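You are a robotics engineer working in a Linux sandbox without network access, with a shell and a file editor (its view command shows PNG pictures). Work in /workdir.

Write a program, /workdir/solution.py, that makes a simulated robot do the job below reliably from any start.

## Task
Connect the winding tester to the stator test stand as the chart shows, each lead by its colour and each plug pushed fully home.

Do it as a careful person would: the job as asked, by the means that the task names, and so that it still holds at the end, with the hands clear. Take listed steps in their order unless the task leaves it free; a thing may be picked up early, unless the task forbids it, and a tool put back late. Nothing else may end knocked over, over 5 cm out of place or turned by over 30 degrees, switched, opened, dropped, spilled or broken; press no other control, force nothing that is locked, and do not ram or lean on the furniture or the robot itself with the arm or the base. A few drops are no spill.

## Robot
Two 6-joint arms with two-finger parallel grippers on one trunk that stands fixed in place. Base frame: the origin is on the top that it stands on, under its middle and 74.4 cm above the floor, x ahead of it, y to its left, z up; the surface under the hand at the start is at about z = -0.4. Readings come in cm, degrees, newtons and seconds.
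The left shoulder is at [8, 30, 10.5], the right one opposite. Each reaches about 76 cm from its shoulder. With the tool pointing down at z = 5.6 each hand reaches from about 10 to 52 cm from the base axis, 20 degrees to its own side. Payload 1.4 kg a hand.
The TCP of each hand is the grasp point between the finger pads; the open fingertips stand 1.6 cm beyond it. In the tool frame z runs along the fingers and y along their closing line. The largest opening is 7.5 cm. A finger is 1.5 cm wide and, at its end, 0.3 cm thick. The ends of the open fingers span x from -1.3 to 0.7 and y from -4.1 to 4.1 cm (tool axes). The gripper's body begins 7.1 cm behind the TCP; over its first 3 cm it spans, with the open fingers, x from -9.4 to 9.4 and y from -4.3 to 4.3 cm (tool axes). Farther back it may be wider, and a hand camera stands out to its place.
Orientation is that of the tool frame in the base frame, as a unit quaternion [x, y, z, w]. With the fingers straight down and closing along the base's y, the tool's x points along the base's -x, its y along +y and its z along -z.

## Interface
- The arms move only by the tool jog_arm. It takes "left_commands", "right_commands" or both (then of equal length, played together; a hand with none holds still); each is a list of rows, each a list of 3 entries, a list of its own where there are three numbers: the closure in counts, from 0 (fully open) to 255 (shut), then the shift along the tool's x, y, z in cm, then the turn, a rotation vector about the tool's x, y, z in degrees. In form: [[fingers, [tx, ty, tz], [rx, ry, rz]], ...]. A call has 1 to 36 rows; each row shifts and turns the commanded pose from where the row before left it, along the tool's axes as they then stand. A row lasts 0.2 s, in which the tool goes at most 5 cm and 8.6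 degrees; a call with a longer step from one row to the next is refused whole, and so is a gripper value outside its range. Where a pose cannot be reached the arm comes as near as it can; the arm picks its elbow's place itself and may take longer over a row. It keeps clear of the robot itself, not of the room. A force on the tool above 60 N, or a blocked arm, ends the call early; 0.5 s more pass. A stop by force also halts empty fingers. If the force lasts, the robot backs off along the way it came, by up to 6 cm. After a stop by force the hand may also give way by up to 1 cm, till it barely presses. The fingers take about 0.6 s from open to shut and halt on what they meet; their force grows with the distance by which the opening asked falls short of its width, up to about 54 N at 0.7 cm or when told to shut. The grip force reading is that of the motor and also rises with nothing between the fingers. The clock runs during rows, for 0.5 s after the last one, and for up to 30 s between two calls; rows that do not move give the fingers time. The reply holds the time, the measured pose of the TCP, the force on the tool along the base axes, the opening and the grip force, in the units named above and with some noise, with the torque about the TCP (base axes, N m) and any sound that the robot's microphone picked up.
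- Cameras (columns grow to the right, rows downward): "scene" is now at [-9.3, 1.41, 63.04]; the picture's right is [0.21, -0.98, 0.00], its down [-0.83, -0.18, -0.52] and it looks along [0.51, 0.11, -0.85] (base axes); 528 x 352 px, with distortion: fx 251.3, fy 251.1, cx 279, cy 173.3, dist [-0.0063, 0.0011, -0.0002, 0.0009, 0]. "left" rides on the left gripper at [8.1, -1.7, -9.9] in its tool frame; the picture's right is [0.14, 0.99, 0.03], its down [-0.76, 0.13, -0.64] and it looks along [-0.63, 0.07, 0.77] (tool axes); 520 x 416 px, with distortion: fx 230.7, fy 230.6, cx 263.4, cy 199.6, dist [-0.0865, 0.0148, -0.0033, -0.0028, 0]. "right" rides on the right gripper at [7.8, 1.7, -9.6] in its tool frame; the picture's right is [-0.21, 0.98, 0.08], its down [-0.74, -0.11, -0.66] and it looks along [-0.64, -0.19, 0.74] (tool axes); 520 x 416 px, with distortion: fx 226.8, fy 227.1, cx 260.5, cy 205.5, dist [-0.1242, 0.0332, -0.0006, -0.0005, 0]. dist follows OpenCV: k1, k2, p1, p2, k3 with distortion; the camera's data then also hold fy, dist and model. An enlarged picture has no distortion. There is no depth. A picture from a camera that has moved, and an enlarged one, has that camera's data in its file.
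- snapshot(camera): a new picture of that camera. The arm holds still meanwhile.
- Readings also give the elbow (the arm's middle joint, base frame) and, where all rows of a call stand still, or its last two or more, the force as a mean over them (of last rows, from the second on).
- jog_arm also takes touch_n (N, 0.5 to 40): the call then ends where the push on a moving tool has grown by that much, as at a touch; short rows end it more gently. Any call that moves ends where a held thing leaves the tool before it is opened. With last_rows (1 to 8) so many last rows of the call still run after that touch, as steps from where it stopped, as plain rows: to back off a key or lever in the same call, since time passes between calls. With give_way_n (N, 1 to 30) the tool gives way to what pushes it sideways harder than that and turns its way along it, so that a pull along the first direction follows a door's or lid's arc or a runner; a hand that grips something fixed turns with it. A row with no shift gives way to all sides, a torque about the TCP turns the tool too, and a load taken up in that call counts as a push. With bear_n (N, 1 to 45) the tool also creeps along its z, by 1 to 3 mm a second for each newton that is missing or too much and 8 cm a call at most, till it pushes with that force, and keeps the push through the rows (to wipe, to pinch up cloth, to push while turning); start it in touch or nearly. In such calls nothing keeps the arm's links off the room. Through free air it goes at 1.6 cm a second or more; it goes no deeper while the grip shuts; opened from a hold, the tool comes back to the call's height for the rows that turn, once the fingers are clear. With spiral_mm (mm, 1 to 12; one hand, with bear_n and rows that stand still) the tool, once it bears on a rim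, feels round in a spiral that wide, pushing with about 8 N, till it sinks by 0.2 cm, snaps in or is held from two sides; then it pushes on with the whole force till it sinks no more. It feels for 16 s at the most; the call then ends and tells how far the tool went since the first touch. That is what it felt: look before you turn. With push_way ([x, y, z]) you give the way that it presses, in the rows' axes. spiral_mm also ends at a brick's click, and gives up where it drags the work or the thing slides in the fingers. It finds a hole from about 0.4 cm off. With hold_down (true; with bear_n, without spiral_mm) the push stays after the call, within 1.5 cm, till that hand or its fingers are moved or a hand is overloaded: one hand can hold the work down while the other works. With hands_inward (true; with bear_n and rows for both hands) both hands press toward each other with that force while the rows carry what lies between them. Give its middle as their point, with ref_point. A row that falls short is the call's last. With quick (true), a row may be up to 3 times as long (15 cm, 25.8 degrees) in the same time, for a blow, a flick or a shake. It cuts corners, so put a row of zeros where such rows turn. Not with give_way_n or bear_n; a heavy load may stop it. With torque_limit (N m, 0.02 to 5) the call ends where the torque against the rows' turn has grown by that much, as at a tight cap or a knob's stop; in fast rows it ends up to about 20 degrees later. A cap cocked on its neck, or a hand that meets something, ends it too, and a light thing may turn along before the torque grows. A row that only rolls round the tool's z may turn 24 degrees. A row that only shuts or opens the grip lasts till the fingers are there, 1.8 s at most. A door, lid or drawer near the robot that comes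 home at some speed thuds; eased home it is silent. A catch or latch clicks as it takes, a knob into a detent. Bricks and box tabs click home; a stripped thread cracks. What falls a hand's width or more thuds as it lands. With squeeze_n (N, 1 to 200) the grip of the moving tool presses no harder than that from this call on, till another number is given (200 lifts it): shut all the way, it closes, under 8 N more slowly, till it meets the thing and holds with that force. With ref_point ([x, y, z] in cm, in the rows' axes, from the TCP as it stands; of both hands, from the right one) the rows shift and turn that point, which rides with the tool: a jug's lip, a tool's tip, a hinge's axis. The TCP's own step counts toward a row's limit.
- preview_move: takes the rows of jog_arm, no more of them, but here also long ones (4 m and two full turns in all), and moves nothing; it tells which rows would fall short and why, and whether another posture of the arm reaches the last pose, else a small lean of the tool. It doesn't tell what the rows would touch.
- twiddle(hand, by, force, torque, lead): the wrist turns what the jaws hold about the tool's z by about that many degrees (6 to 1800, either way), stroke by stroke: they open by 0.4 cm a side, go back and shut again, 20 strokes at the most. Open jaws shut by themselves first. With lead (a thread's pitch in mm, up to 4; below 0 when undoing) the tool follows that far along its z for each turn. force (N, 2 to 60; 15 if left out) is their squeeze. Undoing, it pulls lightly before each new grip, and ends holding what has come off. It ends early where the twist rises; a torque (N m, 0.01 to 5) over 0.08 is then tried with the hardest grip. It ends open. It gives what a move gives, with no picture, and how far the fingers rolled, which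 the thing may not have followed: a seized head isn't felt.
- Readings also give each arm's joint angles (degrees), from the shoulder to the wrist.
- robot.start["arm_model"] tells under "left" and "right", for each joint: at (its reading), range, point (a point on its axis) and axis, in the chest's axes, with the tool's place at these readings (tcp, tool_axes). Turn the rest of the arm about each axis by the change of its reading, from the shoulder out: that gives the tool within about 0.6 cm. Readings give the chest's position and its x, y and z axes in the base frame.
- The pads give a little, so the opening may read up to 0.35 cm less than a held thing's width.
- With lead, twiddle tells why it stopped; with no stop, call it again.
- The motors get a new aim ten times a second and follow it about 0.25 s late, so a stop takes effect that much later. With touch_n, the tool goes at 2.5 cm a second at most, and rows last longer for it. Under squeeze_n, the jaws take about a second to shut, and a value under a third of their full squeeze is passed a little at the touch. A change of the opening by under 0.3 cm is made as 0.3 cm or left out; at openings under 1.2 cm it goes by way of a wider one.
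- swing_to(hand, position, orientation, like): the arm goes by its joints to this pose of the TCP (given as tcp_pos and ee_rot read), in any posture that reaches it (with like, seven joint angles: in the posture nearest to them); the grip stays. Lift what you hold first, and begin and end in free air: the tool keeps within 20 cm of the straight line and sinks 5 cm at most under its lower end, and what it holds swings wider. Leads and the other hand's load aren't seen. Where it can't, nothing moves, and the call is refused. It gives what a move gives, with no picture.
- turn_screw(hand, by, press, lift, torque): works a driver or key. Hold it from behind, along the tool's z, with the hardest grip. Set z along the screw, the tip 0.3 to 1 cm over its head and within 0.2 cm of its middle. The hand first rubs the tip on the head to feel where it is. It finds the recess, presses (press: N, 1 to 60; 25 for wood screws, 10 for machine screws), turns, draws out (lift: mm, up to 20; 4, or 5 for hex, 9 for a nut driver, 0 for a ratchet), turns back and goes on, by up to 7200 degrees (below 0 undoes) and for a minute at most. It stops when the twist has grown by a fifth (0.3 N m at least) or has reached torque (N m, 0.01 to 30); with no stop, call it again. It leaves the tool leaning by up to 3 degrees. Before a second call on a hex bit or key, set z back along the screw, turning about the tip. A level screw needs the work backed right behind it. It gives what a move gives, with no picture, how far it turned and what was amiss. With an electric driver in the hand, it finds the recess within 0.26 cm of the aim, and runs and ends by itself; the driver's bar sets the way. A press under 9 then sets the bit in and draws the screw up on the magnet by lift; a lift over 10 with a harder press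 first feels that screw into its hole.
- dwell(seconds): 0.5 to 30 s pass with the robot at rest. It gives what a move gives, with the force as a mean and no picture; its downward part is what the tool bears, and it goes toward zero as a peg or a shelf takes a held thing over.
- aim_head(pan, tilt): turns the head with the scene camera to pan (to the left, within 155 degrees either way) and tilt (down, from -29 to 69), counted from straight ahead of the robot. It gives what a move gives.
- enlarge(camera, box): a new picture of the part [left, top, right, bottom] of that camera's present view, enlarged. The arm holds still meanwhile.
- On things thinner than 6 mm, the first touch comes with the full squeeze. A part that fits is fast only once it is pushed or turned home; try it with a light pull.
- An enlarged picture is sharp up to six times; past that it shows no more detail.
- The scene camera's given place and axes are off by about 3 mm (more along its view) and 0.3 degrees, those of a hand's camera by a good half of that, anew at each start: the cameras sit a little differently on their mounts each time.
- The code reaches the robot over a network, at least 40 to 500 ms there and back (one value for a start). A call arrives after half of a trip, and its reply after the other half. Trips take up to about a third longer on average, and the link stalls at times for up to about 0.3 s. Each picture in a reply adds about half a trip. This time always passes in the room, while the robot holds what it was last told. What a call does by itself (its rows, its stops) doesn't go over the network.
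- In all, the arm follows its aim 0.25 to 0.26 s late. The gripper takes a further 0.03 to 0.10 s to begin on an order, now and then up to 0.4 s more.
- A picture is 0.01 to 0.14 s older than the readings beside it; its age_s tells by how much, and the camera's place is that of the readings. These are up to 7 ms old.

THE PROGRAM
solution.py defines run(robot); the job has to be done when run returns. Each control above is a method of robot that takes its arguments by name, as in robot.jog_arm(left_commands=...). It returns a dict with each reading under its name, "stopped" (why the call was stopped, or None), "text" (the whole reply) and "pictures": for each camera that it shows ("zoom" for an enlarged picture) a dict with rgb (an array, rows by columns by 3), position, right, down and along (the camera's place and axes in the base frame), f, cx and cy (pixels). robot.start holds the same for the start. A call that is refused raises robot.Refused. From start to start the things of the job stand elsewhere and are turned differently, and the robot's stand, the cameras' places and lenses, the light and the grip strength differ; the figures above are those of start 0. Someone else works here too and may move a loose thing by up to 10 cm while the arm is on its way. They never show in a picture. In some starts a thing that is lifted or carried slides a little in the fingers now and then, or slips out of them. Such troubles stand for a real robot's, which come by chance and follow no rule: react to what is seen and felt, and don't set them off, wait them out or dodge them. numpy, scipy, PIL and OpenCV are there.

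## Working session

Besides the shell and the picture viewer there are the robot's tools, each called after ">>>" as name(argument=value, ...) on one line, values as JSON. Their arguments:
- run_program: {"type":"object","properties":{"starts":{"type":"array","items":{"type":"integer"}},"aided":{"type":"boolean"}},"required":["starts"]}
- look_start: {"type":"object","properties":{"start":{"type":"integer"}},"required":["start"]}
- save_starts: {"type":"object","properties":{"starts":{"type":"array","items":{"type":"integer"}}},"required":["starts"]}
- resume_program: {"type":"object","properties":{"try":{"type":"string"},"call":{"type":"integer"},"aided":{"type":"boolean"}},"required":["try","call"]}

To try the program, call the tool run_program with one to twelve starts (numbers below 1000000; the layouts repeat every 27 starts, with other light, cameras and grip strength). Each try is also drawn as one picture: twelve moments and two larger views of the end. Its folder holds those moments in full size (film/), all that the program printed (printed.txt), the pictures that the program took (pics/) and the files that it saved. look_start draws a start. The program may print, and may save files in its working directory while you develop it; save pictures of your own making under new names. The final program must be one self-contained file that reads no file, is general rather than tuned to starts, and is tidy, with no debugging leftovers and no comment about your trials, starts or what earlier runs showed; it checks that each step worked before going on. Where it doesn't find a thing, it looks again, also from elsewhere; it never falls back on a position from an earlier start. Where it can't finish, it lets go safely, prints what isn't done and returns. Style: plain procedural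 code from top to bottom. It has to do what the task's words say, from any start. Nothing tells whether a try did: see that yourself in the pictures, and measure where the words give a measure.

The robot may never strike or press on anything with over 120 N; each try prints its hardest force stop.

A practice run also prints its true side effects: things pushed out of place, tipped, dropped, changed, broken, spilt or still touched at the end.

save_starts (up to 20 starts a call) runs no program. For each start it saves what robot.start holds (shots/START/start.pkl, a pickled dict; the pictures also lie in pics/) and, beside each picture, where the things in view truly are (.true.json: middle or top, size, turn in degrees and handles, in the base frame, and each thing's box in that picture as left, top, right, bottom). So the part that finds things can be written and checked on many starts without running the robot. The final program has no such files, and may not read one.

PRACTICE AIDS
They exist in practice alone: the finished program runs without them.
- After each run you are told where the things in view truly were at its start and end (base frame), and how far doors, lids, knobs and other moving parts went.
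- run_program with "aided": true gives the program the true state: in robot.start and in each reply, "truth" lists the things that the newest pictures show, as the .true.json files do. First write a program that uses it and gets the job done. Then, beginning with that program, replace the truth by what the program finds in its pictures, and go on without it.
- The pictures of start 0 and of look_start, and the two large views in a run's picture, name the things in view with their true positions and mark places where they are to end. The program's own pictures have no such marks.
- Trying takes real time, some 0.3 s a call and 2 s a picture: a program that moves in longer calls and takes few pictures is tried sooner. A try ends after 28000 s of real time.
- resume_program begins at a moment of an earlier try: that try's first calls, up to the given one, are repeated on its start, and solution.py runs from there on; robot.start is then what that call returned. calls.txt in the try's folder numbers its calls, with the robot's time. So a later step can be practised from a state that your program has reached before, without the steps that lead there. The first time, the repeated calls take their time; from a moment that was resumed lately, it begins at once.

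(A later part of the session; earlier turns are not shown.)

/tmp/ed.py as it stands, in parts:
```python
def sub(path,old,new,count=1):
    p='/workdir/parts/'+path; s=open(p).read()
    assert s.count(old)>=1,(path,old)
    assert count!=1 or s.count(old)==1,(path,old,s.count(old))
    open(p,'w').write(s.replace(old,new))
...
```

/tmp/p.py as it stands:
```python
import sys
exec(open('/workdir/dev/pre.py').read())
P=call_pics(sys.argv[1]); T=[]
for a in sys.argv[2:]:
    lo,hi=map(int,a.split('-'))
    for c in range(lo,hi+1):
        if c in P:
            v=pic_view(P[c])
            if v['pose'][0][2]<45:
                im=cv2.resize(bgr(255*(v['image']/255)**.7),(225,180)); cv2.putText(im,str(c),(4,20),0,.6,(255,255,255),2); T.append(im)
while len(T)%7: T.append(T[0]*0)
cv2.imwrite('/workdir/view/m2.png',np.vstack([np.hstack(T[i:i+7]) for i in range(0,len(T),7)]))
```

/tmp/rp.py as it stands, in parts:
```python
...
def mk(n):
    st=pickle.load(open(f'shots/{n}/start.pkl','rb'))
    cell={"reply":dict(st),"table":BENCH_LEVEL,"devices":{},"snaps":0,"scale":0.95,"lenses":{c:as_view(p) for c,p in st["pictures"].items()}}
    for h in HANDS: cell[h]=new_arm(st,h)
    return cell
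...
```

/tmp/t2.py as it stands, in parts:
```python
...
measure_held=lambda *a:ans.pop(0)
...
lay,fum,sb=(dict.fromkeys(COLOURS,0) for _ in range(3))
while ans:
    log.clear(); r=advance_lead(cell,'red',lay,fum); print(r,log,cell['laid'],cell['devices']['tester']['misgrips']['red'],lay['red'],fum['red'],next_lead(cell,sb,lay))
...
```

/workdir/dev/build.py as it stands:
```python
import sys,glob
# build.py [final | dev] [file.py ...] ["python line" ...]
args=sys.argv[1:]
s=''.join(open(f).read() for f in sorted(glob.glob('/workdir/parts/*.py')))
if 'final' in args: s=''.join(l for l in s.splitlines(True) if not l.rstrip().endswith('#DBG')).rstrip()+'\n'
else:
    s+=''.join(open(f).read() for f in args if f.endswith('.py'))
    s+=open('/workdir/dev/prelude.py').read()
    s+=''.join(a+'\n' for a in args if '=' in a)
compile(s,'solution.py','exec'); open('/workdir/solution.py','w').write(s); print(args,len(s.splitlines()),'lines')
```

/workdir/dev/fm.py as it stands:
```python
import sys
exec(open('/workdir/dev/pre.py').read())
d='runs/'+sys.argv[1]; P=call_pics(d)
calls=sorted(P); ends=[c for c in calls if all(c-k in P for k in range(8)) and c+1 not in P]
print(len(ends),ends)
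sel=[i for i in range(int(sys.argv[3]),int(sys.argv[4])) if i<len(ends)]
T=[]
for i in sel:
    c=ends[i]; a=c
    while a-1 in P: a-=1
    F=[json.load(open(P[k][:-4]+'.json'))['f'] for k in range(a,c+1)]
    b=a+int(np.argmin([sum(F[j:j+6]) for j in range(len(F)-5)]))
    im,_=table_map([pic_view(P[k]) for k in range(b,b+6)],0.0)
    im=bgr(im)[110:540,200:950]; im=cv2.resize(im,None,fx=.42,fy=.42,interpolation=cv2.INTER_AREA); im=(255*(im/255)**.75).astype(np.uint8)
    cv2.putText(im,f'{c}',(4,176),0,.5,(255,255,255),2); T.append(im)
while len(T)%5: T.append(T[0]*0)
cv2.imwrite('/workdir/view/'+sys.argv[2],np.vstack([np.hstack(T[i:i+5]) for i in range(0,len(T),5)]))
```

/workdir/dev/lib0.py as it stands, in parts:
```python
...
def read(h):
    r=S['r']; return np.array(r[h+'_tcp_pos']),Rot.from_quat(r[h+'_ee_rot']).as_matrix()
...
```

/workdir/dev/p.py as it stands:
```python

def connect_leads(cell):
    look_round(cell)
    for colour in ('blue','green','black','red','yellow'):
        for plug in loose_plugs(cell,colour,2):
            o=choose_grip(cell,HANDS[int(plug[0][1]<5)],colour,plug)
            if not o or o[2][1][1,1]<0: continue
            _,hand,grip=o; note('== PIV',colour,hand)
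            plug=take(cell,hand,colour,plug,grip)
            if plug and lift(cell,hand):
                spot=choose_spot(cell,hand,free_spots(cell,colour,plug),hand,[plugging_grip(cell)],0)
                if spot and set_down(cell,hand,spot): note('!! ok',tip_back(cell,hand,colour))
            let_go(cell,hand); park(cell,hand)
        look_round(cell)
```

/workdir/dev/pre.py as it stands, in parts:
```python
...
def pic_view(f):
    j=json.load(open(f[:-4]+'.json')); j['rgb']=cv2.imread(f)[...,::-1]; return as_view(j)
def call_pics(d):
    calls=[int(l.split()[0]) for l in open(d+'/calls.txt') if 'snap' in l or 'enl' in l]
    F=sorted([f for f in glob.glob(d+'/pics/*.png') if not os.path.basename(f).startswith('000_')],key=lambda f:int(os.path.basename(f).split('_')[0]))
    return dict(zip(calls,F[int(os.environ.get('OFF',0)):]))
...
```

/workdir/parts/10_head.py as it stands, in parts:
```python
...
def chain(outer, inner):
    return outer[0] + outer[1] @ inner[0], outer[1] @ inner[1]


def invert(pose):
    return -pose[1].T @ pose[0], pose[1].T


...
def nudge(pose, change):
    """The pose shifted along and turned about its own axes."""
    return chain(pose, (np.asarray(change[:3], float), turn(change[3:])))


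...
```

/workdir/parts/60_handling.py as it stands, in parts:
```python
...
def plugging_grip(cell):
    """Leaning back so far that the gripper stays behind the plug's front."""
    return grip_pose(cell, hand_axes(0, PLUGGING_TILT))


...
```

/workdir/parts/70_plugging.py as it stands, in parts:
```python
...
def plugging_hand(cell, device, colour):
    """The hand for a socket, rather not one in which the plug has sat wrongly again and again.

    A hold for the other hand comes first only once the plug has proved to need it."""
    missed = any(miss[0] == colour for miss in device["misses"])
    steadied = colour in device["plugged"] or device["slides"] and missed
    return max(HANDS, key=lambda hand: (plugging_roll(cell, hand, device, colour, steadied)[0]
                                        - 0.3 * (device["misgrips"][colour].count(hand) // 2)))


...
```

```bash
J=/tmp/bash_jobs.1000/a5b1a866fe13; kill -- -$(cat $J/pid); head -40 $J/stdout | cut -c1-260; head $J/stderr
```

```text
(no output)
```

```bash
cd /workdir; sed -i 's/^while ans:/for _ in range(7):/; s/^ans=.*/ans=[False,False,False,np.True_]*3/' /tmp/t2.py; timeout 60 python3 -u /tmp/t2.py 2>&1 | cut -c1-300
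timeout 30 python3 -u - <<'E'
import sys; sys.path.insert(0,'/tmp'); __name__='x'
exec(open('/tmp/rp.py').read())
cell=mk(118)
v=pic_view(call_pics('runs/053_start118')[1782]); tool=chain(v['pose'],invert(cell['left']['mount']))
close_up=lambda *a:v; tool_pose=lambda *a:tool; holds_plug=lambda *a:True
for rec in (np.inf,0.55):
    cell['left']['held']=nudge(invert(plugging_grip(cell)),[-1.9,0,0.8,0,0,0]); print(measure_held(cell,'left','green',rec))
E
```

```text
tester [44.04  3.63  3.18]
stand [ 40.86 -24.65   3.19]
black [(1.27, array([20.4 , 17.  ,  0.12])), (1.26, array([ 24.2 , -30.4 ,   0.12])), (1.02, array([46.4 , -9.2 ,  0.12])), (0.9, array([50.6 , -9.8 ,  0.12])), (0.84, array([63.8 , 32.6 ,  0.12])), (0.84, array([19.8 , 35.  ,  0.12])), (0.83, array([ 38.8 , -32.2 ,   0.12])), (0.8, array([32.2 , 34
False ['take left', 'down 30', 'jog1', 'jog', 'jog', 'jog200.0', 'jog200.0'] () ['left'] 0 0 red
True ['take left', 'down 15'] ('red', 'tester') ['left'] 1 0 red
False ['take left', 'down 30', 'jog1', 'jog', 'jog200.0', 'jog'] () ['left', 'left'] 0 0 red
False ['take right', 'plug_in', 'down 75'] ('red', 'tester') ['left', 'left'] 0 0 red
False ['take right', 'plug_in', 'down 75'] ('red', 'tester') ['left', 'left'] 0 0 red
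False ['take right', 'plug_in', 'down 75'] ('red', 'tester') ['left', 'left'] 0 0 red
held green [ 1.06  0.04 -0.19] 0.83115345 [ 0.84 -0.04 -0.61]
pitch 18.99999999999989 0.9588381087919078 8.247354
sits True 0.8377131451481381 -0.6115419061738723 0.0003543540713792664
False
held green [ 1.06  0.   -0.19] 0.8311903 [ 0.84 -0.04 -0.61]
pitch 17.299999999999898 1.0555207655684573 8.03234
sits True 1.3800333638730613 -1.1322091305944846 17.300351213642525
False
```

```bash
cd /workdir; python3 - <<'E'
exec(open('/workdir/dev/ed.py').read())
sub('70_plugging.py','- 0.3 * (device["misgrips"][colour].count(hand) // 2)','- 0.4 * (device["misgrips"][colour].count(hand) // 3)')
E
python3 dev/lint.py; python3 dev/build.py final; cp solution.py dev/final_054.py; rm -rf dev/parts_054; cp -r parts dev/parts_054; grep -c DBG solution.py; diff dev/final_053.py solution.py | grep -c '^[<>]'; df -h /workdir | tail -1; pgrep -af python | head
```

```text
unused ['run'] dups []
run UNDEFINED {'refusal'}
long []
DEV run UNDEFINED {'refusal'}
['final'] 2349 lines
0
104
/dev/vda        252G   23G   59G  28% /
```

>>> run_program(starts=[120,121,122,123,124,125,126,127,128,129])

```text
start 120: the program ran to its end; ended at 1807 s after 1432 calls; force stops 0; side effects: none; picture: runs/055_start120/film.png
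truly, at the start (base frame, cm): red test lead middle [32.6, -4.5, -0.7]; red plug middle [37.0, 19.5, -0.3], turned -7.0 degrees; red plug middle [29.3, -29.5, -0.3], turned -56.0 degrees; yellow test lead middle [24.0, -13.6, -0.7]; yellow plug middle [21.3, 11.6, -0.3], turned -40.0 degrees; blue test lead middle [41.6, -0.7, -0.7]; blue plug middle [46.0, 24.9, -0.3], turned 173.0 degrees; blue plug middle [37.2, -26.3, -0.3], turned 5.0 degrees; black test lead middle [24.0, 2.9, -0.6]; black plug middle [25.0, 28.2, -0.3], turned -52.0 degrees; black plug middle [19.1, -22.0, -0.3], turned 163.0 degrees; green test lead middle [35.8, -18.6, -0.7]; green plug middle [36.5, 6.6, -0.3], turned -22.0 degrees; green plug middle [32.0, -44.0, -0.3], turned -21.0 degrees; stator test stand middle [48.5, -26.9, 5.8], turned -98.0 degrees; phase separator middle [35.5, 46.6, 3.6], turned -97.0 degrees
truly, at the end (base frame, cm): red test lead middle [33.9, -5.3, 0.8]; red plug middle [45.2, 13.0, 2.7], turned -93.0 degrees; red plug middle [41.8, -21.8, 2.7], turned -107.0 degrees; yellow test lead middle [33.1, -8.9, 1.9]; yellow plug middle [44.3, 9.0, 2.8], turned -102.0 degrees; yellow plug middle [41.2, -25.8, 2.7], turned 94.0 degrees; blue test lead middle [32.4, -11.6, 0.3]; blue plug middle [43.5, 5.0, 2.7], turned 73.0 degrees; blue plug middle [40.7, -29.9, 2.7], turned -174.0 degrees; black test lead middle [33.9, -14.1, 2.1]; black plug middle [42.6, 1.0, 2.7], turned -99.0 degrees; black plug middle [40.1, -33.9, 2.7], turned -98.0 degrees; green test lead middle [28.9, -9.7, 0.5]; green plug middle [41.8, -2.9, 2.7], turned -38.0 degrees; green plug middle [42.4, -17.8, 2.7], turned 165.0 degrees; phase separator middle [29.5, 47.4, 3.6], turned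 -97.0 degrees

start 121: the program ran to its end; ended at 1448 s after 801 calls; force stops 0; side effects: none; picture: runs/055_start121/film.png
truly, at the start (base frame, cm): red test lead middle [24.8, 15.9, -0.6]; red plug middle [37.2, 37.0, -0.3], turned 3.0 degrees; red plug middle [15.8, -7.2, -0.3], turned -70.0 degrees; yellow test lead middle [20.8, 0.0, -0.7]; yellow plug middle [20.7, 24.0, -0.3], turned -50.0 degrees; yellow plug middle [14.4, -22.5, -0.3], turned -145.0 degrees; blue test lead middle [36.9, -2.1, -0.5]; blue plug middle [44.2, 22.5, -0.3], turned -177.0 degrees; blue plug middle [37.4, -25.9, -0.3], turned -23.0 degrees; black test lead middle [31.1, 11.6, -0.7]; black plug middle [39.3, 33.3, -0.3], turned -157.0 degrees; black plug middle [24.8, -10.3, -0.3], turned -64.0 degrees; green test lead middle [32.5, -0.9, -0.7]; green plug middle [36.4, 22.7, -0.3], turned -66.0 degrees; green plug middle [31.3, -25.7, -0.3], turned -92.0 degrees; stator test stand middle [50.0, -15.8, 5.9], turned -104.0 degrees
truly, at the end (base frame, cm): red test lead middle [33.8, 6.1, 0.9]; red plug middle [47.3, 19.0, 2.8], turned -89.0 degrees; red plug middle [43.8, -10.0, 2.8], turned 108.0 degrees; yellow test lead middle [32.8, 3.0, 1.1]; yellow plug middle [46.6, 14.9, 2.8], turned -86.0 degrees; yellow plug middle [42.7, -14.0, 2.8], turned 103.0 degrees; blue test lead middle [32.4, -1.5, 0.5]; blue plug middle [46.0, 10.8, 2.8], turned -88.0 degrees; blue plug middle [41.8, -18.0, 2.8], turned 98.0 degrees; black test lead middle [31.9, -3.9, 0.9]; black plug middle [45.3, 6.7, 2.8], turned -93.0 degrees; black plug middle [40.8, -22.0, 2.8], turned 92.0 degrees; green test lead middle [32.0, -0.9, 0.7]; green plug middle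 [44.6, 2.7, 2.8], turned -66.0 degrees; green plug middle [44.7, -6.0, 2.8], turned 82.0 degrees; phase separator middle [27.2, 59.4, 3.8], turned -100.0 degrees

start 122: the program ran to its end; ended at 1978 s after 1882 calls; force stops 0; side effects: none; picture: runs/055_start122/film.png
truly, at the start (base frame, cm): red test lead middle [33.7, -1.5, 0.5]; red plug middle [44.2, 22.3, 0.6], turned 132.0 degrees; red plug middle [25.3, -26.1, 0.6], turned -66.0 degrees; yellow test lead middle [20.9, 3.1, 0.5]; yellow plug middle [28.3, 23.0, 0.8], turned -35.0 degrees; yellow plug middle [14.9, -21.2, 0.6], turned -77.0 degrees; blue test lead middle [37.8, -4.8, 0.3]; blue plug middle [49.8, 18.0, 0.6], turned 44.0 degrees; blue plug middle [28.0, -28.9, 0.6], turned 121.0 degrees; black test lead middle [27.0, -7.8, 0.2]; black plug middle [22.6, 16.2, 0.6], turned -56.0 degrees; black plug middle [20.8, -32.3, 0.6], turned 159.0 degrees; green test lead middle [33.0, -16.7, 0.2]; green plug middle [36.0, 9.0, 0.6], turned 97.0 degrees; green plug middle [35.8, -41.0, 0.6], turned 134.0 degrees; stator test stand middle [44.9, -26.4, 7.0], turned -92.0 degrees
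truly, at the end (base frame, cm): red test lead middle [31.4, -4.7, 2.0]; red plug middle [46.2, 9.9, 3.8], turned 95.0 degrees; red plug middle [37.5, -21.8, 3.8], turned -92.0 degrees; yellow test lead middle [33.0, 19.4, 1.7]; yellow plug middle [45.3, 5.7, 3.8], turned -102.0 degrees; yellow plug middle [24.2, 41.2, 0.6], turned 62.0 degrees; blue test lead middle [30.6, -14.1, 1.5]; blue plug middle [44.4, 1.5, 3.8], turned -91.0 degrees; blue plug middle [37.1, -30.4, 3.8], turned 98.0 degrees; black test lead middle [29.1, -16.5, 2.0]; black plug middle [43.4, -2.6, 3.8], turned -89.0 degrees; black plug middle [37.0, -34.7, 3.8], turned 102.0 degrees; green test lead middle [28.9, -12.8, 1.7]; green plug middle [42.6, -6.8, 3.8], turned -96.0 degrees; green plug middle [37.6, -17.5, 3.8], turned -96.0 degrees; phase separator middle [28.1, 49.2, 4.7], turned -104.0 degrees
Not done: the yellow lead is not home in the stand.

start 123: the program ran to its end; ended at 1429 s after 937 calls; force stops 0; side effects: none; picture: runs/055_start123/film.png
truly, at the start (base frame, cm): red test lead middle [35.9, -15.2, -0.1]; red plug middle [45.2, 9.0, 0.2], turned -155.0 degrees; red plug middle [27.2, -39.8, 0.2], turned -13.0 degrees; yellow test lead middle [16.4, 7.1, -0.2]; yellow plug middle [24.0, 27.6, 0.2], turned -166.0 degrees; yellow plug middle [19.9, -16.0, 0.2], turned -48.0 degrees; blue test lead middle [39.7, 2.1, -0.2]; blue plug middle [40.2, 28.1, 0.2], turned -130.0 degrees; blue plug middle [38.8, -24.0, 0.2], turned -21.0 degrees; black test lead middle [30.3, 0.5, -0.2]; black plug middle [27.1, 24.6, 0.2], turned -74.0 degrees; black plug middle [28.8, -22.4, 0.2], turned -127.0 degrees; green test lead middle [36.7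, -2.6, 0.1]; green plug middle [42.7, 19.9, 0.3], turned -121.0 degrees; green plug middle [35.6, -27.3, 0.2], turned -81.0 degrees; stator test stand middle [50.5, -24.7, 6.5], turned -76.0 degrees
truly, at the end (base frame, cm): red test lead middle [38.8, -3.0, 1.0]; red plug middle [48.6, 16.3, 3.3], turned -94.0 degrees; red plug middle [42.3, -22.5, 3.3], turned 174.0 degrees; yellow test lead middle [37.4, -6.9, 2.7]; yellow plug middle [47.4, 12.3, 3.3], turned -95.0 degrees; yellow plug middle [43.3, -26.5, 3.3], turned 146.0 degrees; blue test lead middle [38.7, -10.2, 1.3]; blue plug middle [46.4, 8.3, 3.3], turned 66.0 degrees; blue plug middle [44.3, -30.5, 3.3], turned -76.0 degrees; black test lead middle [38.0, -15.4, 3.5]; black plug middle [45.3, 4.3, 3.3], turned -108.0 degrees; black plug middle [45.4, -34.5, 3.3], turned 127.0 degrees; green test lead middle [34.3, -5.9, 2.5]; green plug middle [44.2, 0.3, 3.3], turned -81.0 degrees; green plug middle [41.3, -18.4, 3.3], turned -76.0 degrees; phase separator middle [29.0, 50.7, 4.1], turned -96.0 degrees

start 124: the program ran to its end; ended at 1662 s after 1101 calls; force stops 0; side effects: none; picture: runs/055_start124/film.png
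truly, at the start (base frame, cm): red test lead middle [38.7, -13.5, -0.1]; red plug middle [38.9, 11.6, 0.2], turned -109.0 degrees; red plug middle [41.9, -39.1, 0.2], turned -34.0 degrees; yellow test lead middle [18.8, -5.8, -0.2]; yellow plug middle [16.6, 19.9, 0.2], turned -51.0 degrees; yellow plug middle [17.9, -31.2, 0.2], turned -152.0 degrees; blue test lead middle [31.7, -0.7, -0.2]; blue plug middle [23.0, 22.8, 0.2], turned -5.0 degrees; blue plug middle [34.5, -25.7, 0.2], turned -68.0 degrees; black test lead middle [23.7, -2.8, -0.1]; black plug middle [11.6, 18.6, 0.2], turned -166.0 degrees; black plug middle [27.7, -25.9, 0.2], turned -52.0 degrees; green test lead middle [39.1, -1.6, -0.2]; green plug middle [36.1, 24.0, 0.2], turned 180.0 degrees; green plug middle [42.1, -27.0, 0.2], turned -74.0 degrees; stator test stand middle [50.4, -20.4, 6.5], turned -73.0 degrees
truly, at the end (base frame, cm): red test lead middle [31.9, -3.2, 1.0]; red plug middle [41.8, 15.6, 3.3], turned -83.0 degrees; red plug middle [42.5, -18.1, 3.3], turned -75.0 degrees; yellow test lead middle [32.1, -6.9, 1.8]; yellow plug middle [42.2, 11.3, 3.4], turned -85.0 degrees; yellow plug middle [43.5, -22.2, 3.3], turned -76.0 degrees; blue test lead middle [32.9, -10.5, 1.3]; blue plug middle [42.8, 7.2, 3.3], turned -65.0 degrees; blue plug middle [44.7, -26.2, 3.3], turned -78.0 degrees; black test lead middle [33.8, -15.1, 1.8]; black plug middle [43.3, 2.9, 3.4], turned -80.0 degrees; black plug middle [45.8, -30.3, 3.3], turned 118.0 degrees; green test lead middle [31.1, -6.3, 1.1]; green plug middle [43.8, -1.2, 3.3], turned -78.0 degrees; green plug middle [41.3, -14.0, 3.3], turned 110.0 degrees; phase separator middle [21.6, 49.5, 4.2], turned -84.0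 degrees

start 125: the program ran to its end; ended at 1828 s after 1072 calls; force stops 0; side effects: none; picture: runs/055_start125/film.png
truly, at the start (base frame, cm): red test lead middle [35.1, -16.3, 0.1]; red plug middle [33.0, 8.3, 0.3], turned -56.0 degrees; red plug middle [35.4, -41.6, 0.3], turned 179.0 degrees; yellow test lead middle [19.6, 3.9, 0.1]; yellow plug middle [27.8, 25.2, 0.3], turned -163.0 degrees; yellow plug middle [26.0, -19.6, 0.3], turned -140.0 degrees; blue test lead middle [40.6, -3.7, 0.0]; blue plug middle [45.2, 21.1, 0.3], turned 166.0 degrees; blue plug middle [34.8, -28.2, 0.3], turned 82.0 degrees; black test lead middle [23.2, 6.1, 0.0]; black plug middle [37.1, 26.0, 0.3], turned 3.0 degrees; black plug middle [16.2, -17.7, 0.3], turned -43.0 degrees; green test lead middle [32.3, -15.4, 0.1]; green plug middle [37.2, 9.5, 0.3], turned 53.0 degrees; green plug middle [29.7, -38.8, 0.3], turned -112.0 degrees; stator test stand middle [47.5, -27.1, 6.5], turned -101.0 degrees
truly, at the end (base frame, cm): red test lead middle [41.6, 0.6, 3.6]; red plug middle [53.0, 19.5, 3.4], turned -112.0 degrees; red plug middle [41.2, -21.6, 3.4], turned -107.0 degrees; yellow test lead middle [40.6, -3.1, 2.8]; yellow plug middle [51.0, 15.9, 3.4], turned -122.0 degrees; yellow plug middle [40.4, -25.6, 3.4], turned -107.0 degrees; blue test lead middle [39.8, -7.1, 2.4]; blue plug middle [49.2, 12.3, 3.4], turned -96.0 degrees; blue plug middle [39.5, -29.6, 3.4], turned -105.0 degrees; black test lead middle [38.1, -11.0, 2.6]; black plug middle [47.2, 8.7, 3.4], turned -131.0 degrees; black plug middle [38.6, -33.6, 3.4], turned 15.0 degrees; green test lead middle [37.3, -0.2, 3.2]; green plug middle [45.3, 5.1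, 3.4], turned -118.0 degrees; green plug middle [42.0, -17.6, 3.4], turned 140.0 degrees; phase separator middle [25.7, 49.4, 4.1], turned -99.0 degrees

start 126: the program ran to its end; ended at 1282 s after 900 calls; force stops 0; side effects: none; picture: runs/055_start126/film.png
truly, at the start (base frame, cm): red test lead middle [35.7, 1.0, -0.1]; red plug middle [41.2, 25.5, 0.2], turned 12.0 degrees; red plug middle [26.1, -22.5, 0.2], turned 171.0 degrees; yellow test lead middle [18.6, 3.1, -0.2]; yellow plug middle [19.1, 27.9, 0.2], turned -16.0 degrees; yellow plug middle [14.1, -20.7, 0.2], turned -2.0 degrees; blue test lead middle [44.2, 1.2, -0.2]; blue plug middle [48.9, 26.0, 0.2], turned -12.0 degrees; blue plug middle [41.5, -23.8, 0.2], turned -178.0 degrees; black test lead middle [23.5, 1.5, -0.2]; black plug middle [27.8, 24.3, 0.2], turned -75.0 degrees; black plug middle [19.2, -22.6, 0.2], turned 33.0 degrees; green test lead middle [37.1, -10.4, -0.1]; green plug middle [40.1, 13.9, 0.2], turned 23.0 degrees; green plug middle [31.4, -34.4, 0.2], turned -134.0 degrees; stator test stand middle [50.5, -23.9, 6.6], turned -92.0 degrees
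truly, at the end (base frame, cm): red test lead middle [35.6, -1.4, 1.2]; red plug middle [48.2, 14.9, 3.4], turned -92.0 degrees; red plug middle [43.1, -19.3, 3.4], turned 110.0 degrees; yellow test lead middle [34.8, -5.3, 1.3]; yellow plug middle [47.4, 10.8, 3.4], turned -91.0 degrees; yellow plug middle [42.9, -23.6, 3.4], turned 72.0 degrees; blue test lead middle [36.3, -8.3, 1.0]; blue plug middle [46.9, 6.6, 3.4], turned -94.0 degrees; blue plug middle [42.8, -27.8, 3.4], turned -93.0 degrees; black test lead middle [34.2, -13.9, 1.1]; black plug middle [46.2, 2.4, 3.4], turned -87.0 degrees; black plug middle [42.6, -32.0, 3.4], turned 103.0 degrees; green test lead middle [35.7, -4.0, 1.6]; green plug middle [45.5, -1.8, 3.4], turned -99.0 degrees; green plug middle [43.3, -15.1, 3.4], turned -104.0 degrees; phase separator middle [24.8, 50.1, 4.1], turned -98.0 degrees

start 127: the program ran to its end; ended at 1883 s after 1115 calls; force stops 0; side effects: none; picture: runs/055_start127/film.png
truly, at the start (base frame, cm): red test lead middle [30.0, -3.1, -0.5]; red plug middle [36.7, 19.4, -0.1], turned -58.0 degrees; red plug middle [24.1, -27.2, -0.1], turned -50.0 degrees; yellow test lead middle [19.4, -13.1, -0.5]; yellow plug middle [23.0, 10.1, -0.1], turned -155.0 degrees; blue test lead middle [42.2, 0.8, -0.4]; blue plug middle [52.3, 24.0, -0.1], turned 24.0 degrees; blue plug middle [32.2, -22.8, -0.1], turned -50.0 degrees; black test lead middle [26.6, -0.7, -0.5]; black plug middle [30.9, 25.1, -0.1], turned 154.0 degrees; black plug middle [22.3, -26.4, -0.1], turned -77.0 degrees; green test lead middle [36.3, -8.8, -0.5]; green plug middle [39.6, 13.3, -0.1], turned 157.0 degrees; green plug middle [30.1, -31.8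, -0.1], turned -45.0 degrees; stator test stand middle [45.6, -28.4, 6.4], turned -101.0 degrees; phase separator middle [34.7, 50.5, 4.1], turned -98.0 degrees
truly, at the end (base frame, cm): red test lead middle [32.4, -2.7, 1.4]; red plug middle [45.4, 12.5, 3.1], turned -90.0 degrees; red plug middle [38.9, -22.1, 3.1], turned -99.0 degrees; yellow test lead middle [31.1, -7.5, 1.3]; yellow plug middle [44.8, 8.3, 3.1], turned -58.0 degrees; yellow plug middle [38.2, -26.3, 3.1], turned -100.0 degrees; blue test lead middle [30.9, -11.4, 0.9]; blue plug middle [44.3, 4.0, 3.1], turned -91.0 degrees; blue plug middle [37.5, -30.6, 3.1], turned -130.0 degrees; black test lead middle [30.2, -15.7, 1.0]; black plug middle [43.8, -0.2, 3.1], turned -90.0 degrees; black plug middle [36.8, -34.8, 3.1], turned 130.0 degrees; green test lead middle [31.2, -9.6, 0.8]; green plug middle [43.3, -4.4, 3.1], turned 35.0 degrees; green plug middle [39.4, -17.9, 3.1], turned -113.0 degrees; phase separator middle [28.3, 51.4, 4.1], turned -98.0 degrees

start 128: the program ran to its end; ended at 2029 s after 1042 calls; force stops 0; side effects: none; picture: runs/055_start128/film.png
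truly, at the start (base frame, cm): red test lead middle [27.4, -1.8, 0.0]; red plug middle [30.2, 23.8, 0.4], turned 146.0 degrees; red plug middle [19.3, -25.8, 0.4], turned 0.0 degrees; yellow test lead middle [21.6, 7.6, 0.3]; yellow plug middle [15.7, 31.3, 0.4], turned -176.0 degrees; yellow plug middle [21.9, -14.2, 0.4], turned -54.0 degrees; blue test lead middle [35.3, -9.2, 0.1]; blue plug middle [34.1, 16.1, 0.4], turned 0.0 degrees; blue plug middle [33.6, -34.7, 0.4], turned -51.0 degrees; black test lead middle [20.2, 8.7, 0.2]; black plug middle [28.7, 27.7, 0.4], turned -110.0 degrees; black plug middle [16.8, -14.8, 0.4], turned -46.0 degrees; green test lead middle [34.7, -5.0, 0.0]; green plug middle [39.0, 20.2, 0.4], turned -163.0 degrees; green plug middle [29.3, -29.7, 0.4], turned -29.0 degrees; stator test stand middle [44.8, -24.4, 6.6], turned -87.0 degrees
truly, at the end (base frame, cm): red test lead middle [33.2, -1.8, 2.2]; red plug middle [43.2, 18.0, 3.5], turned -90.0 degrees; red plug middle [38.0, -21.0, 3.5], turned -87.0 degrees; yellow test lead middle [32.4, -5.6, 2.5]; yellow plug middle [42.9, 13.9, 3.5], turned -55.0 degrees; yellow plug middle [38.4, -25.1, 3.5], turned -86.0 degrees; blue test lead middle [32.9, -9.3, 1.5]; blue plug middle [42.6, 9.8, 3.5], turned -89.0 degrees; blue plug middle [38.7, -29.2, 3.5], turned -95.0 degrees; black test lead middle [32.2, -13.6, 2.6]; black plug middle [42.3, 5.8, 3.5], turned -87.0 degrees; black plug middle [39.1, -33.2, 3.5], turned 100.0 degrees; green test lead middle [28.4, -7.3, 1.0]; green plug middle [42.0, 1.7, 3.5], turned -86.0 degrees; green plug middle [37.7, -17.0, 3.5], turned -91.0 degrees; phase separator middle [28.3, 52.9, 4.6], turned -99.0 degrees

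start 129: the program ran to its end; ended at 1329 s after 867 calls; force stops 0; side effects: none; picture: runs/055_start129/film.png
truly, at the start (base frame, cm): red test lead middle [33.9, -3.4, -0.1]; red plug middle [36.5, 21.1, 0.3], turned 127.0 degrees; red plug middle [26.0, -26.3, 0.3], turned -46.0 degrees; yellow test lead middle [22.6, 11.6, -0.1]; yellow plug middle [31.5, 34.3, 0.3], turned -116.0 degrees; yellow plug middle [19.5, -10.6, 0.3], turned -167.0 degrees; blue test lead middle [41.4, 9.2, -0.1]; blue plug middle [40.6, 34.6, 0.3], turned -131.0 degrees; blue plug middle [36.4, -15.8, 0.3], turned -22.0 degrees; black test lead middle [27.7, 1.0, -0.1]; black plug middle [36.0, 25.3, 0.3], turned -148.0 degrees; black plug middle [16.9, -22.2, 0.3], turned -74.0 degrees; green test lead middle [43.7, 1.7, -0.1]; green plug middle [51.5, 26.7, 0.4], turned 77.0 degrees; green plug middle [36.9, -23.5, 0.3], turned -55.0 degrees; stator test stand middle [50.1, -19.4, 6.8], turned -103.0 degrees
truly, at the end (base frame, cm): red test lead middle [34.5, 2.2, 1.1]; red plug middle [46.7, 16.6, 3.5], turned -81.0 degrees; red plug middle [43.6, -13.4, 3.5], turned 87.0 degrees; yellow test lead middle [32.6, -0.7, 1.7]; yellow plug middle [46.2, 12.4, 3.5], turned -78.0 degrees; yellow plug middle [42.7, -17.7, 3.5], turned 66.0 degrees; blue test lead middle [33.7, -2.7, 1.2]; blue plug middle [45.8, 8.1, 3.5], turned -93.0 degrees; blue plug middle [41.7, -21.8, 3.5], turned -103.0 degrees; black test lead middle [31.5, -8.9, 1.5]; black plug middle [45.4, 3.8, 3.5], turned -84.0 degrees; black plug middle [40.8, -26.0, 3.5], turned 92.0 degrees; green test lead middle [31.4, -3.7, 1.1]; green plug middle [44.8, -0.4, 3.5], turned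 69.0 degrees; green plug middle [44.7, -9.3, 3.5], turned 84.0 degrees; phase separator middle [36.5, 56.2, 4.3], turned -103.0 degrees
```

```bash
cd /workdir; cmp solution.py dev/final_054.py && echo same; cat /tmp/end.py; python3 - <<'E'
import numpy as np
R={120:([(45.2,13),(44.3,9),(43.5,5),(42.6,1),(41.8,-2.9)],[(42.4,-17.8),(41.8,-21.8),(41.2,-25.8),(40.7,-29.9),(40.1,-33.9)],(48.5,-26.9,-98)),
121:([(47.3,19),(46.6,14.9),(46,10.8),(45.3,6.7),(44.6,2.7)],[(44.7,-6),(43.8,-10),(42.7,-14),(41.8,-18),(40.8,-22)],(50,-15.8,-104)),
123:([(48.6,16.3),(47.4,12.3),(46.4,8.3),(45.3,4.3),(44.2,.3)],[(41.3,-18.4),(42.3,-22.5),(43.3,-26.5),(44.3,-30.5),(45.4,-34.5)],(50.5,-24.7,-76)),
124:([(41.8,15.6),(42.2,11.3),(42.8,7.2),(43.3,2.9),(43.8,-1.2)],[(41.3,-14),(42.5,-18.1),(43.5,-22.2),(44.7,-26.2),(45.8,-30.3)],(50.4,-20.4,-73)),
125:([(53,19.5),(51,15.9),(49.2,12.3),(47.2,8.7),(45.3,5.1)],[(42,-17.6),(41.2,-21.6),(40.4,-25.6),(39.5,-29.6),(38.6,-33.6)],(47.5,-27.1,-101)),
126:([(48.2,14.9),(47.4,10.8),(46.9,6.6),(46.2,2.4),(45.5,-1.8)],[(43.3,-15.1),(43.1,-19.3),(42.9,-23.6),(42.8,-27.8),(42.6,-32)],(50.5,-23.9,-92)),
127:([(45.4,12.5),(44.8,8.3),(44.3,4),(43.8,-.2),(43.3,-4.4)],[(39.4,-17.9),(38.9,-22.1),(38.2,-26.3),(37.5,-30.6),(36.8,-34.8)],(45.6,-28.4,-101)),
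128:([(43.2,18),(42.9,13.9),(42.6,9.8),(42.3,5.8),(42,1.7)],[(37.7,-17),(38,-21),(38.4,-25.1),(38.7,-29.2),(39.1,-33.2)],(44.8,-24.4,-87)),
129:([(46.7,16.6),(46.2,12.4),(45.8,8.1),(45.4,3.8),(44.8,-.4)],[(44.7,-9.3),(43.6,-13.4),(42.7,-17.7),(41.7,-21.8),(40.8,-26)],(50.1,-19.4,-103))}
for s,(a,b,st) in R.items():
    o=[]
    for p in (a,b):
        p=np.array(p); c=p.mean(0); n=np.linalg.svd(p-c)[2][1]; n*=np.sign(n[0]); o.append((np.abs((p-c)@n).max().round(2),c.round(1),np.degrees(np.arctan2(n[1],n[0])).round(0)))
    sc=np.linalg.norm(p[0]-p[4])/4/4.445
    print(s,'tester off',*o[0],'| stand off',o[1][0],'moved',np.linalg.norm(c+n*7.5*sc-st[:2]).round(1),'turn',o[1][2]-(st[2]+90))
E
```

```text
same
import cv2,glob,os,numpy as np
T=[]
for s in (100,101,102,104,105,106,107,108,110,109):
    f=sorted(glob.glob(f'/workdir/runs/052_start{s}/film/*.png'))
    row=[]
    for g in (f[1],f[-1]):
        im=cv2.imread(g); h,w=im.shape[:2]
        im=im[int(.12*h):int(.72*h),int(.25*w):int(.8*w)]
        im=cv2.resize(im,(400,290),interpolation=cv2.INTER_CUBIC)
        cv2.putText(im,f'{s} {os.path.basename(g)[3:-4]}',(4,284),0,.6,(255,255,255),2); row.append(im)
    T.append(np.hstack(row))
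cv2.imwrite('/workdir/view/end052.png',np.vstack([np.hstack(T[i:i+2]) for i in range(0,10,2)]))
print(h,w)
120 tester off 0.03 [43.5  5. ] -12.0 | stand off 0.05 moved 0.5 turn 0.0
121 tester off 0.04 [46.  10.8] -9.0 | stand off 0.06 moved 0.5 turn 0.0
123 tester off 0.07 [46.4  8.3] -15.0 | stand off 0.04 moved 0.4 turn 0.0
124 tester off 0.08 [42.8  7.2] 7.0 | stand off 0.07 moved 0.1 turn -2.0
125 tester off 0.05 [49.1 12.3] -28.0 | stand off 0.06 moved 0.4 turn -1.0
126 tester off 0.1 [46.8  6.6] -9.0 | stand off 0.04 moved 0.4 turn 0.0
127 tester off 0.04 [44.3  4. ] -7.0 | stand off 0.08 moved 1.0 turn 2.0
128 tester off 0.0 [42.6  9.8] -4.0 | stand off 0.03 moved 0.4 turn 2.0
129 tester off 0.08 [45.8  8.1] -6.0 | stand off 0.08 moved 0.4 turn 0.0
```

```bash
cd /workdir; sed -i 's/(100,101,102,104,105,106,107,108,110,109)/(120,121,123,124,125,126,127,128,129,122)/; s/052_start/055_start/; s/end052/end055/' /tmp/end.py; timeout 60 python3 /tmp/end.py; timeout 100 python3 dev/fm.py 055_start122 m3.png 0 50 & timeout 100 python3 dev/fm.py 055_start125 m4.png 0 30; wait; ls runs/055_start120/film
```

```text
400 640
25 [16, 62, 142, 230, 287, 368, 443, 457, 471, 485, 505, 533, 547, 561, 575, 595, 617, 654, 733, 793, 868, 930, 960, 998, 1072]
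76 [16, 62, 137, 176, 234, 301, 353, 432, 485, 556, 604, 642, 698, 733, 747, 761, 775, 795, 817, 831, 845, 859, 879, 901, 915, 929, 943, 963, 985, 999, 1013, 1027, 1047, 1069, 1083, 1097, 1111, 1131, 1153, 1167, 1181, 1195, 1215, 1233, 1299, 1376, 1390, 1404, 1418, 1438, 1460, 1474, 1488, 1502, 1522, 1544, 1558, 1572, 1586, 1606, 1628, 1642, 1656, 1670, 1690, 1712, 1726, 1740, 1754, 1774, 1796, 1810, 1824, 1838, 1858, 1882]
00_0s.png
01_39s.png
02_85s.png
03_177s.png
04_273s.png
05_424s.png
06_590s.png
07_727s.png
08_897s.png
09_1230s.png
10_1516s.png
11_1807s.png
```

View /workdir/view/end055.png

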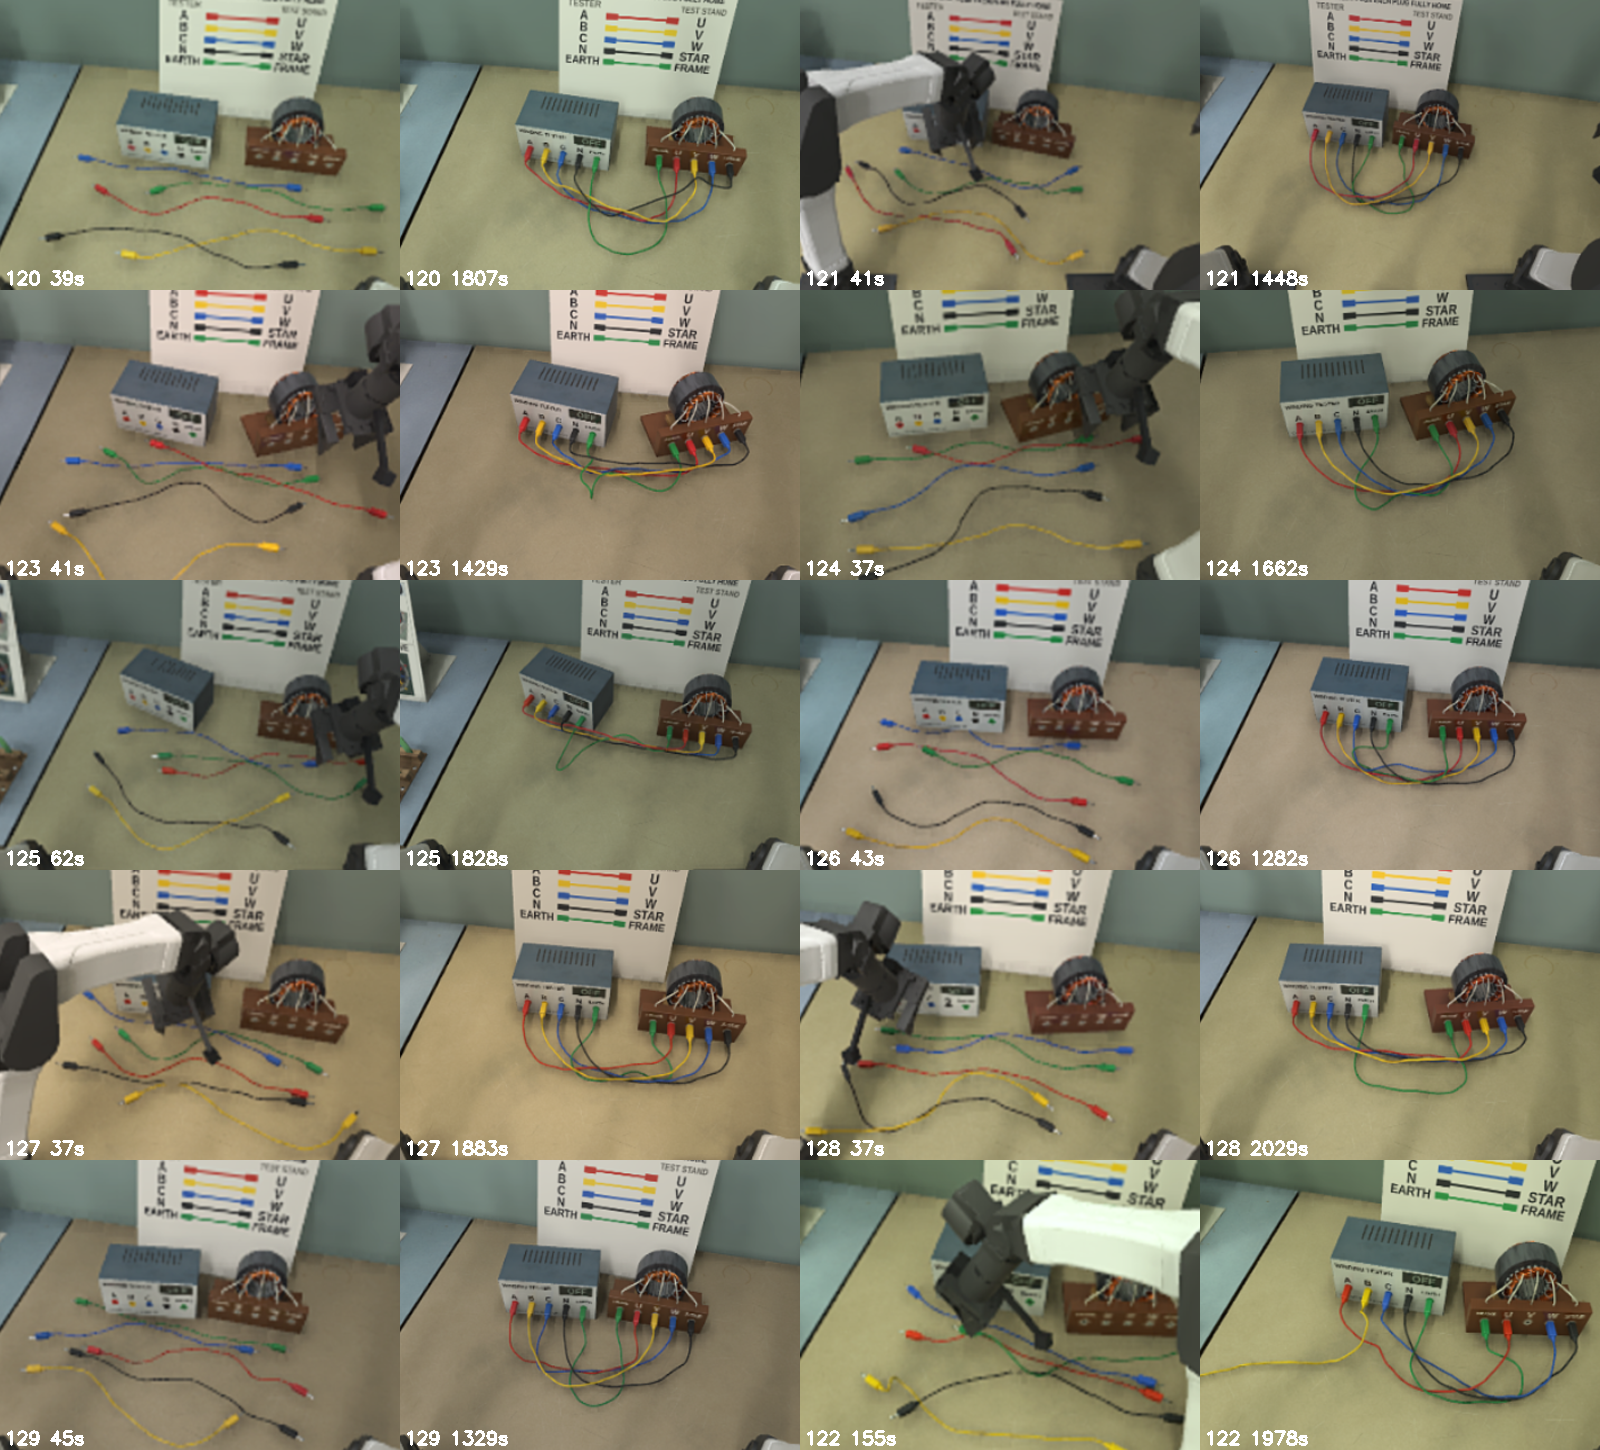

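View /workdir/runs/055_start120/film.png

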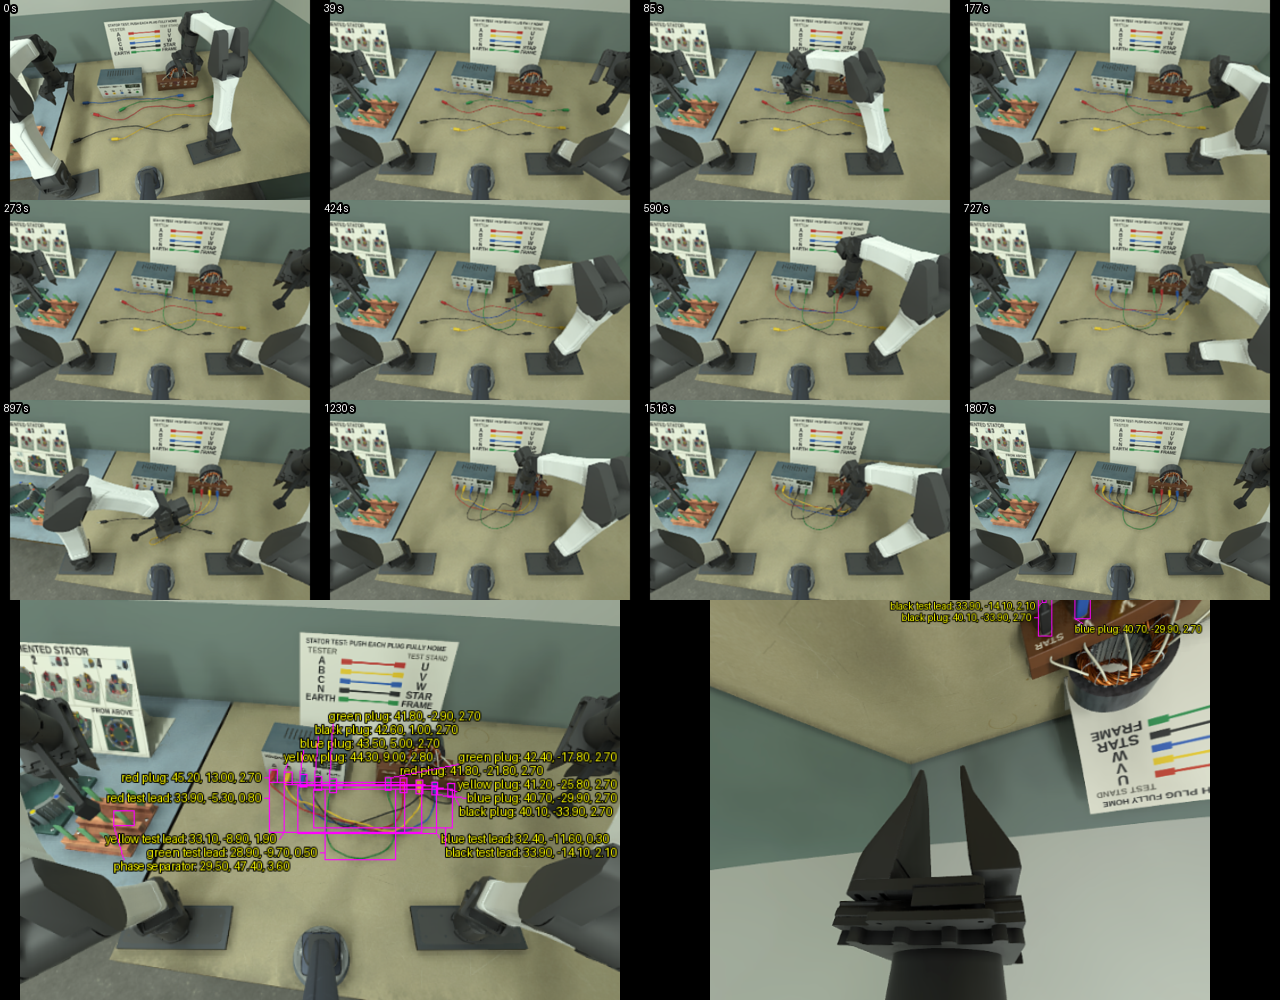

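```bash
cd /workdir; sed 's/im=bgr(im)\[110:540,200:950\]; im=cv2.resize(im,None,fx=.42,fy=.42/im=bgr(im)[110:560,0:950]; im=cv2.resize(im,None,fx=.36,fy=.36/; s/(4,176)/(4,156)/' dev/fm.py > /tmp/fm2.py; timeout 100 python3 /tmp/fm2.py 055_start122 m3.png 6 16 | cut -c1-60; timeout 60 python3 /tmp/p.py runs/055_start122 557-733
```

```text
76 [16, 62, 137, 176, 234, 301, 353, 432, 485, 556, 604, 642
```

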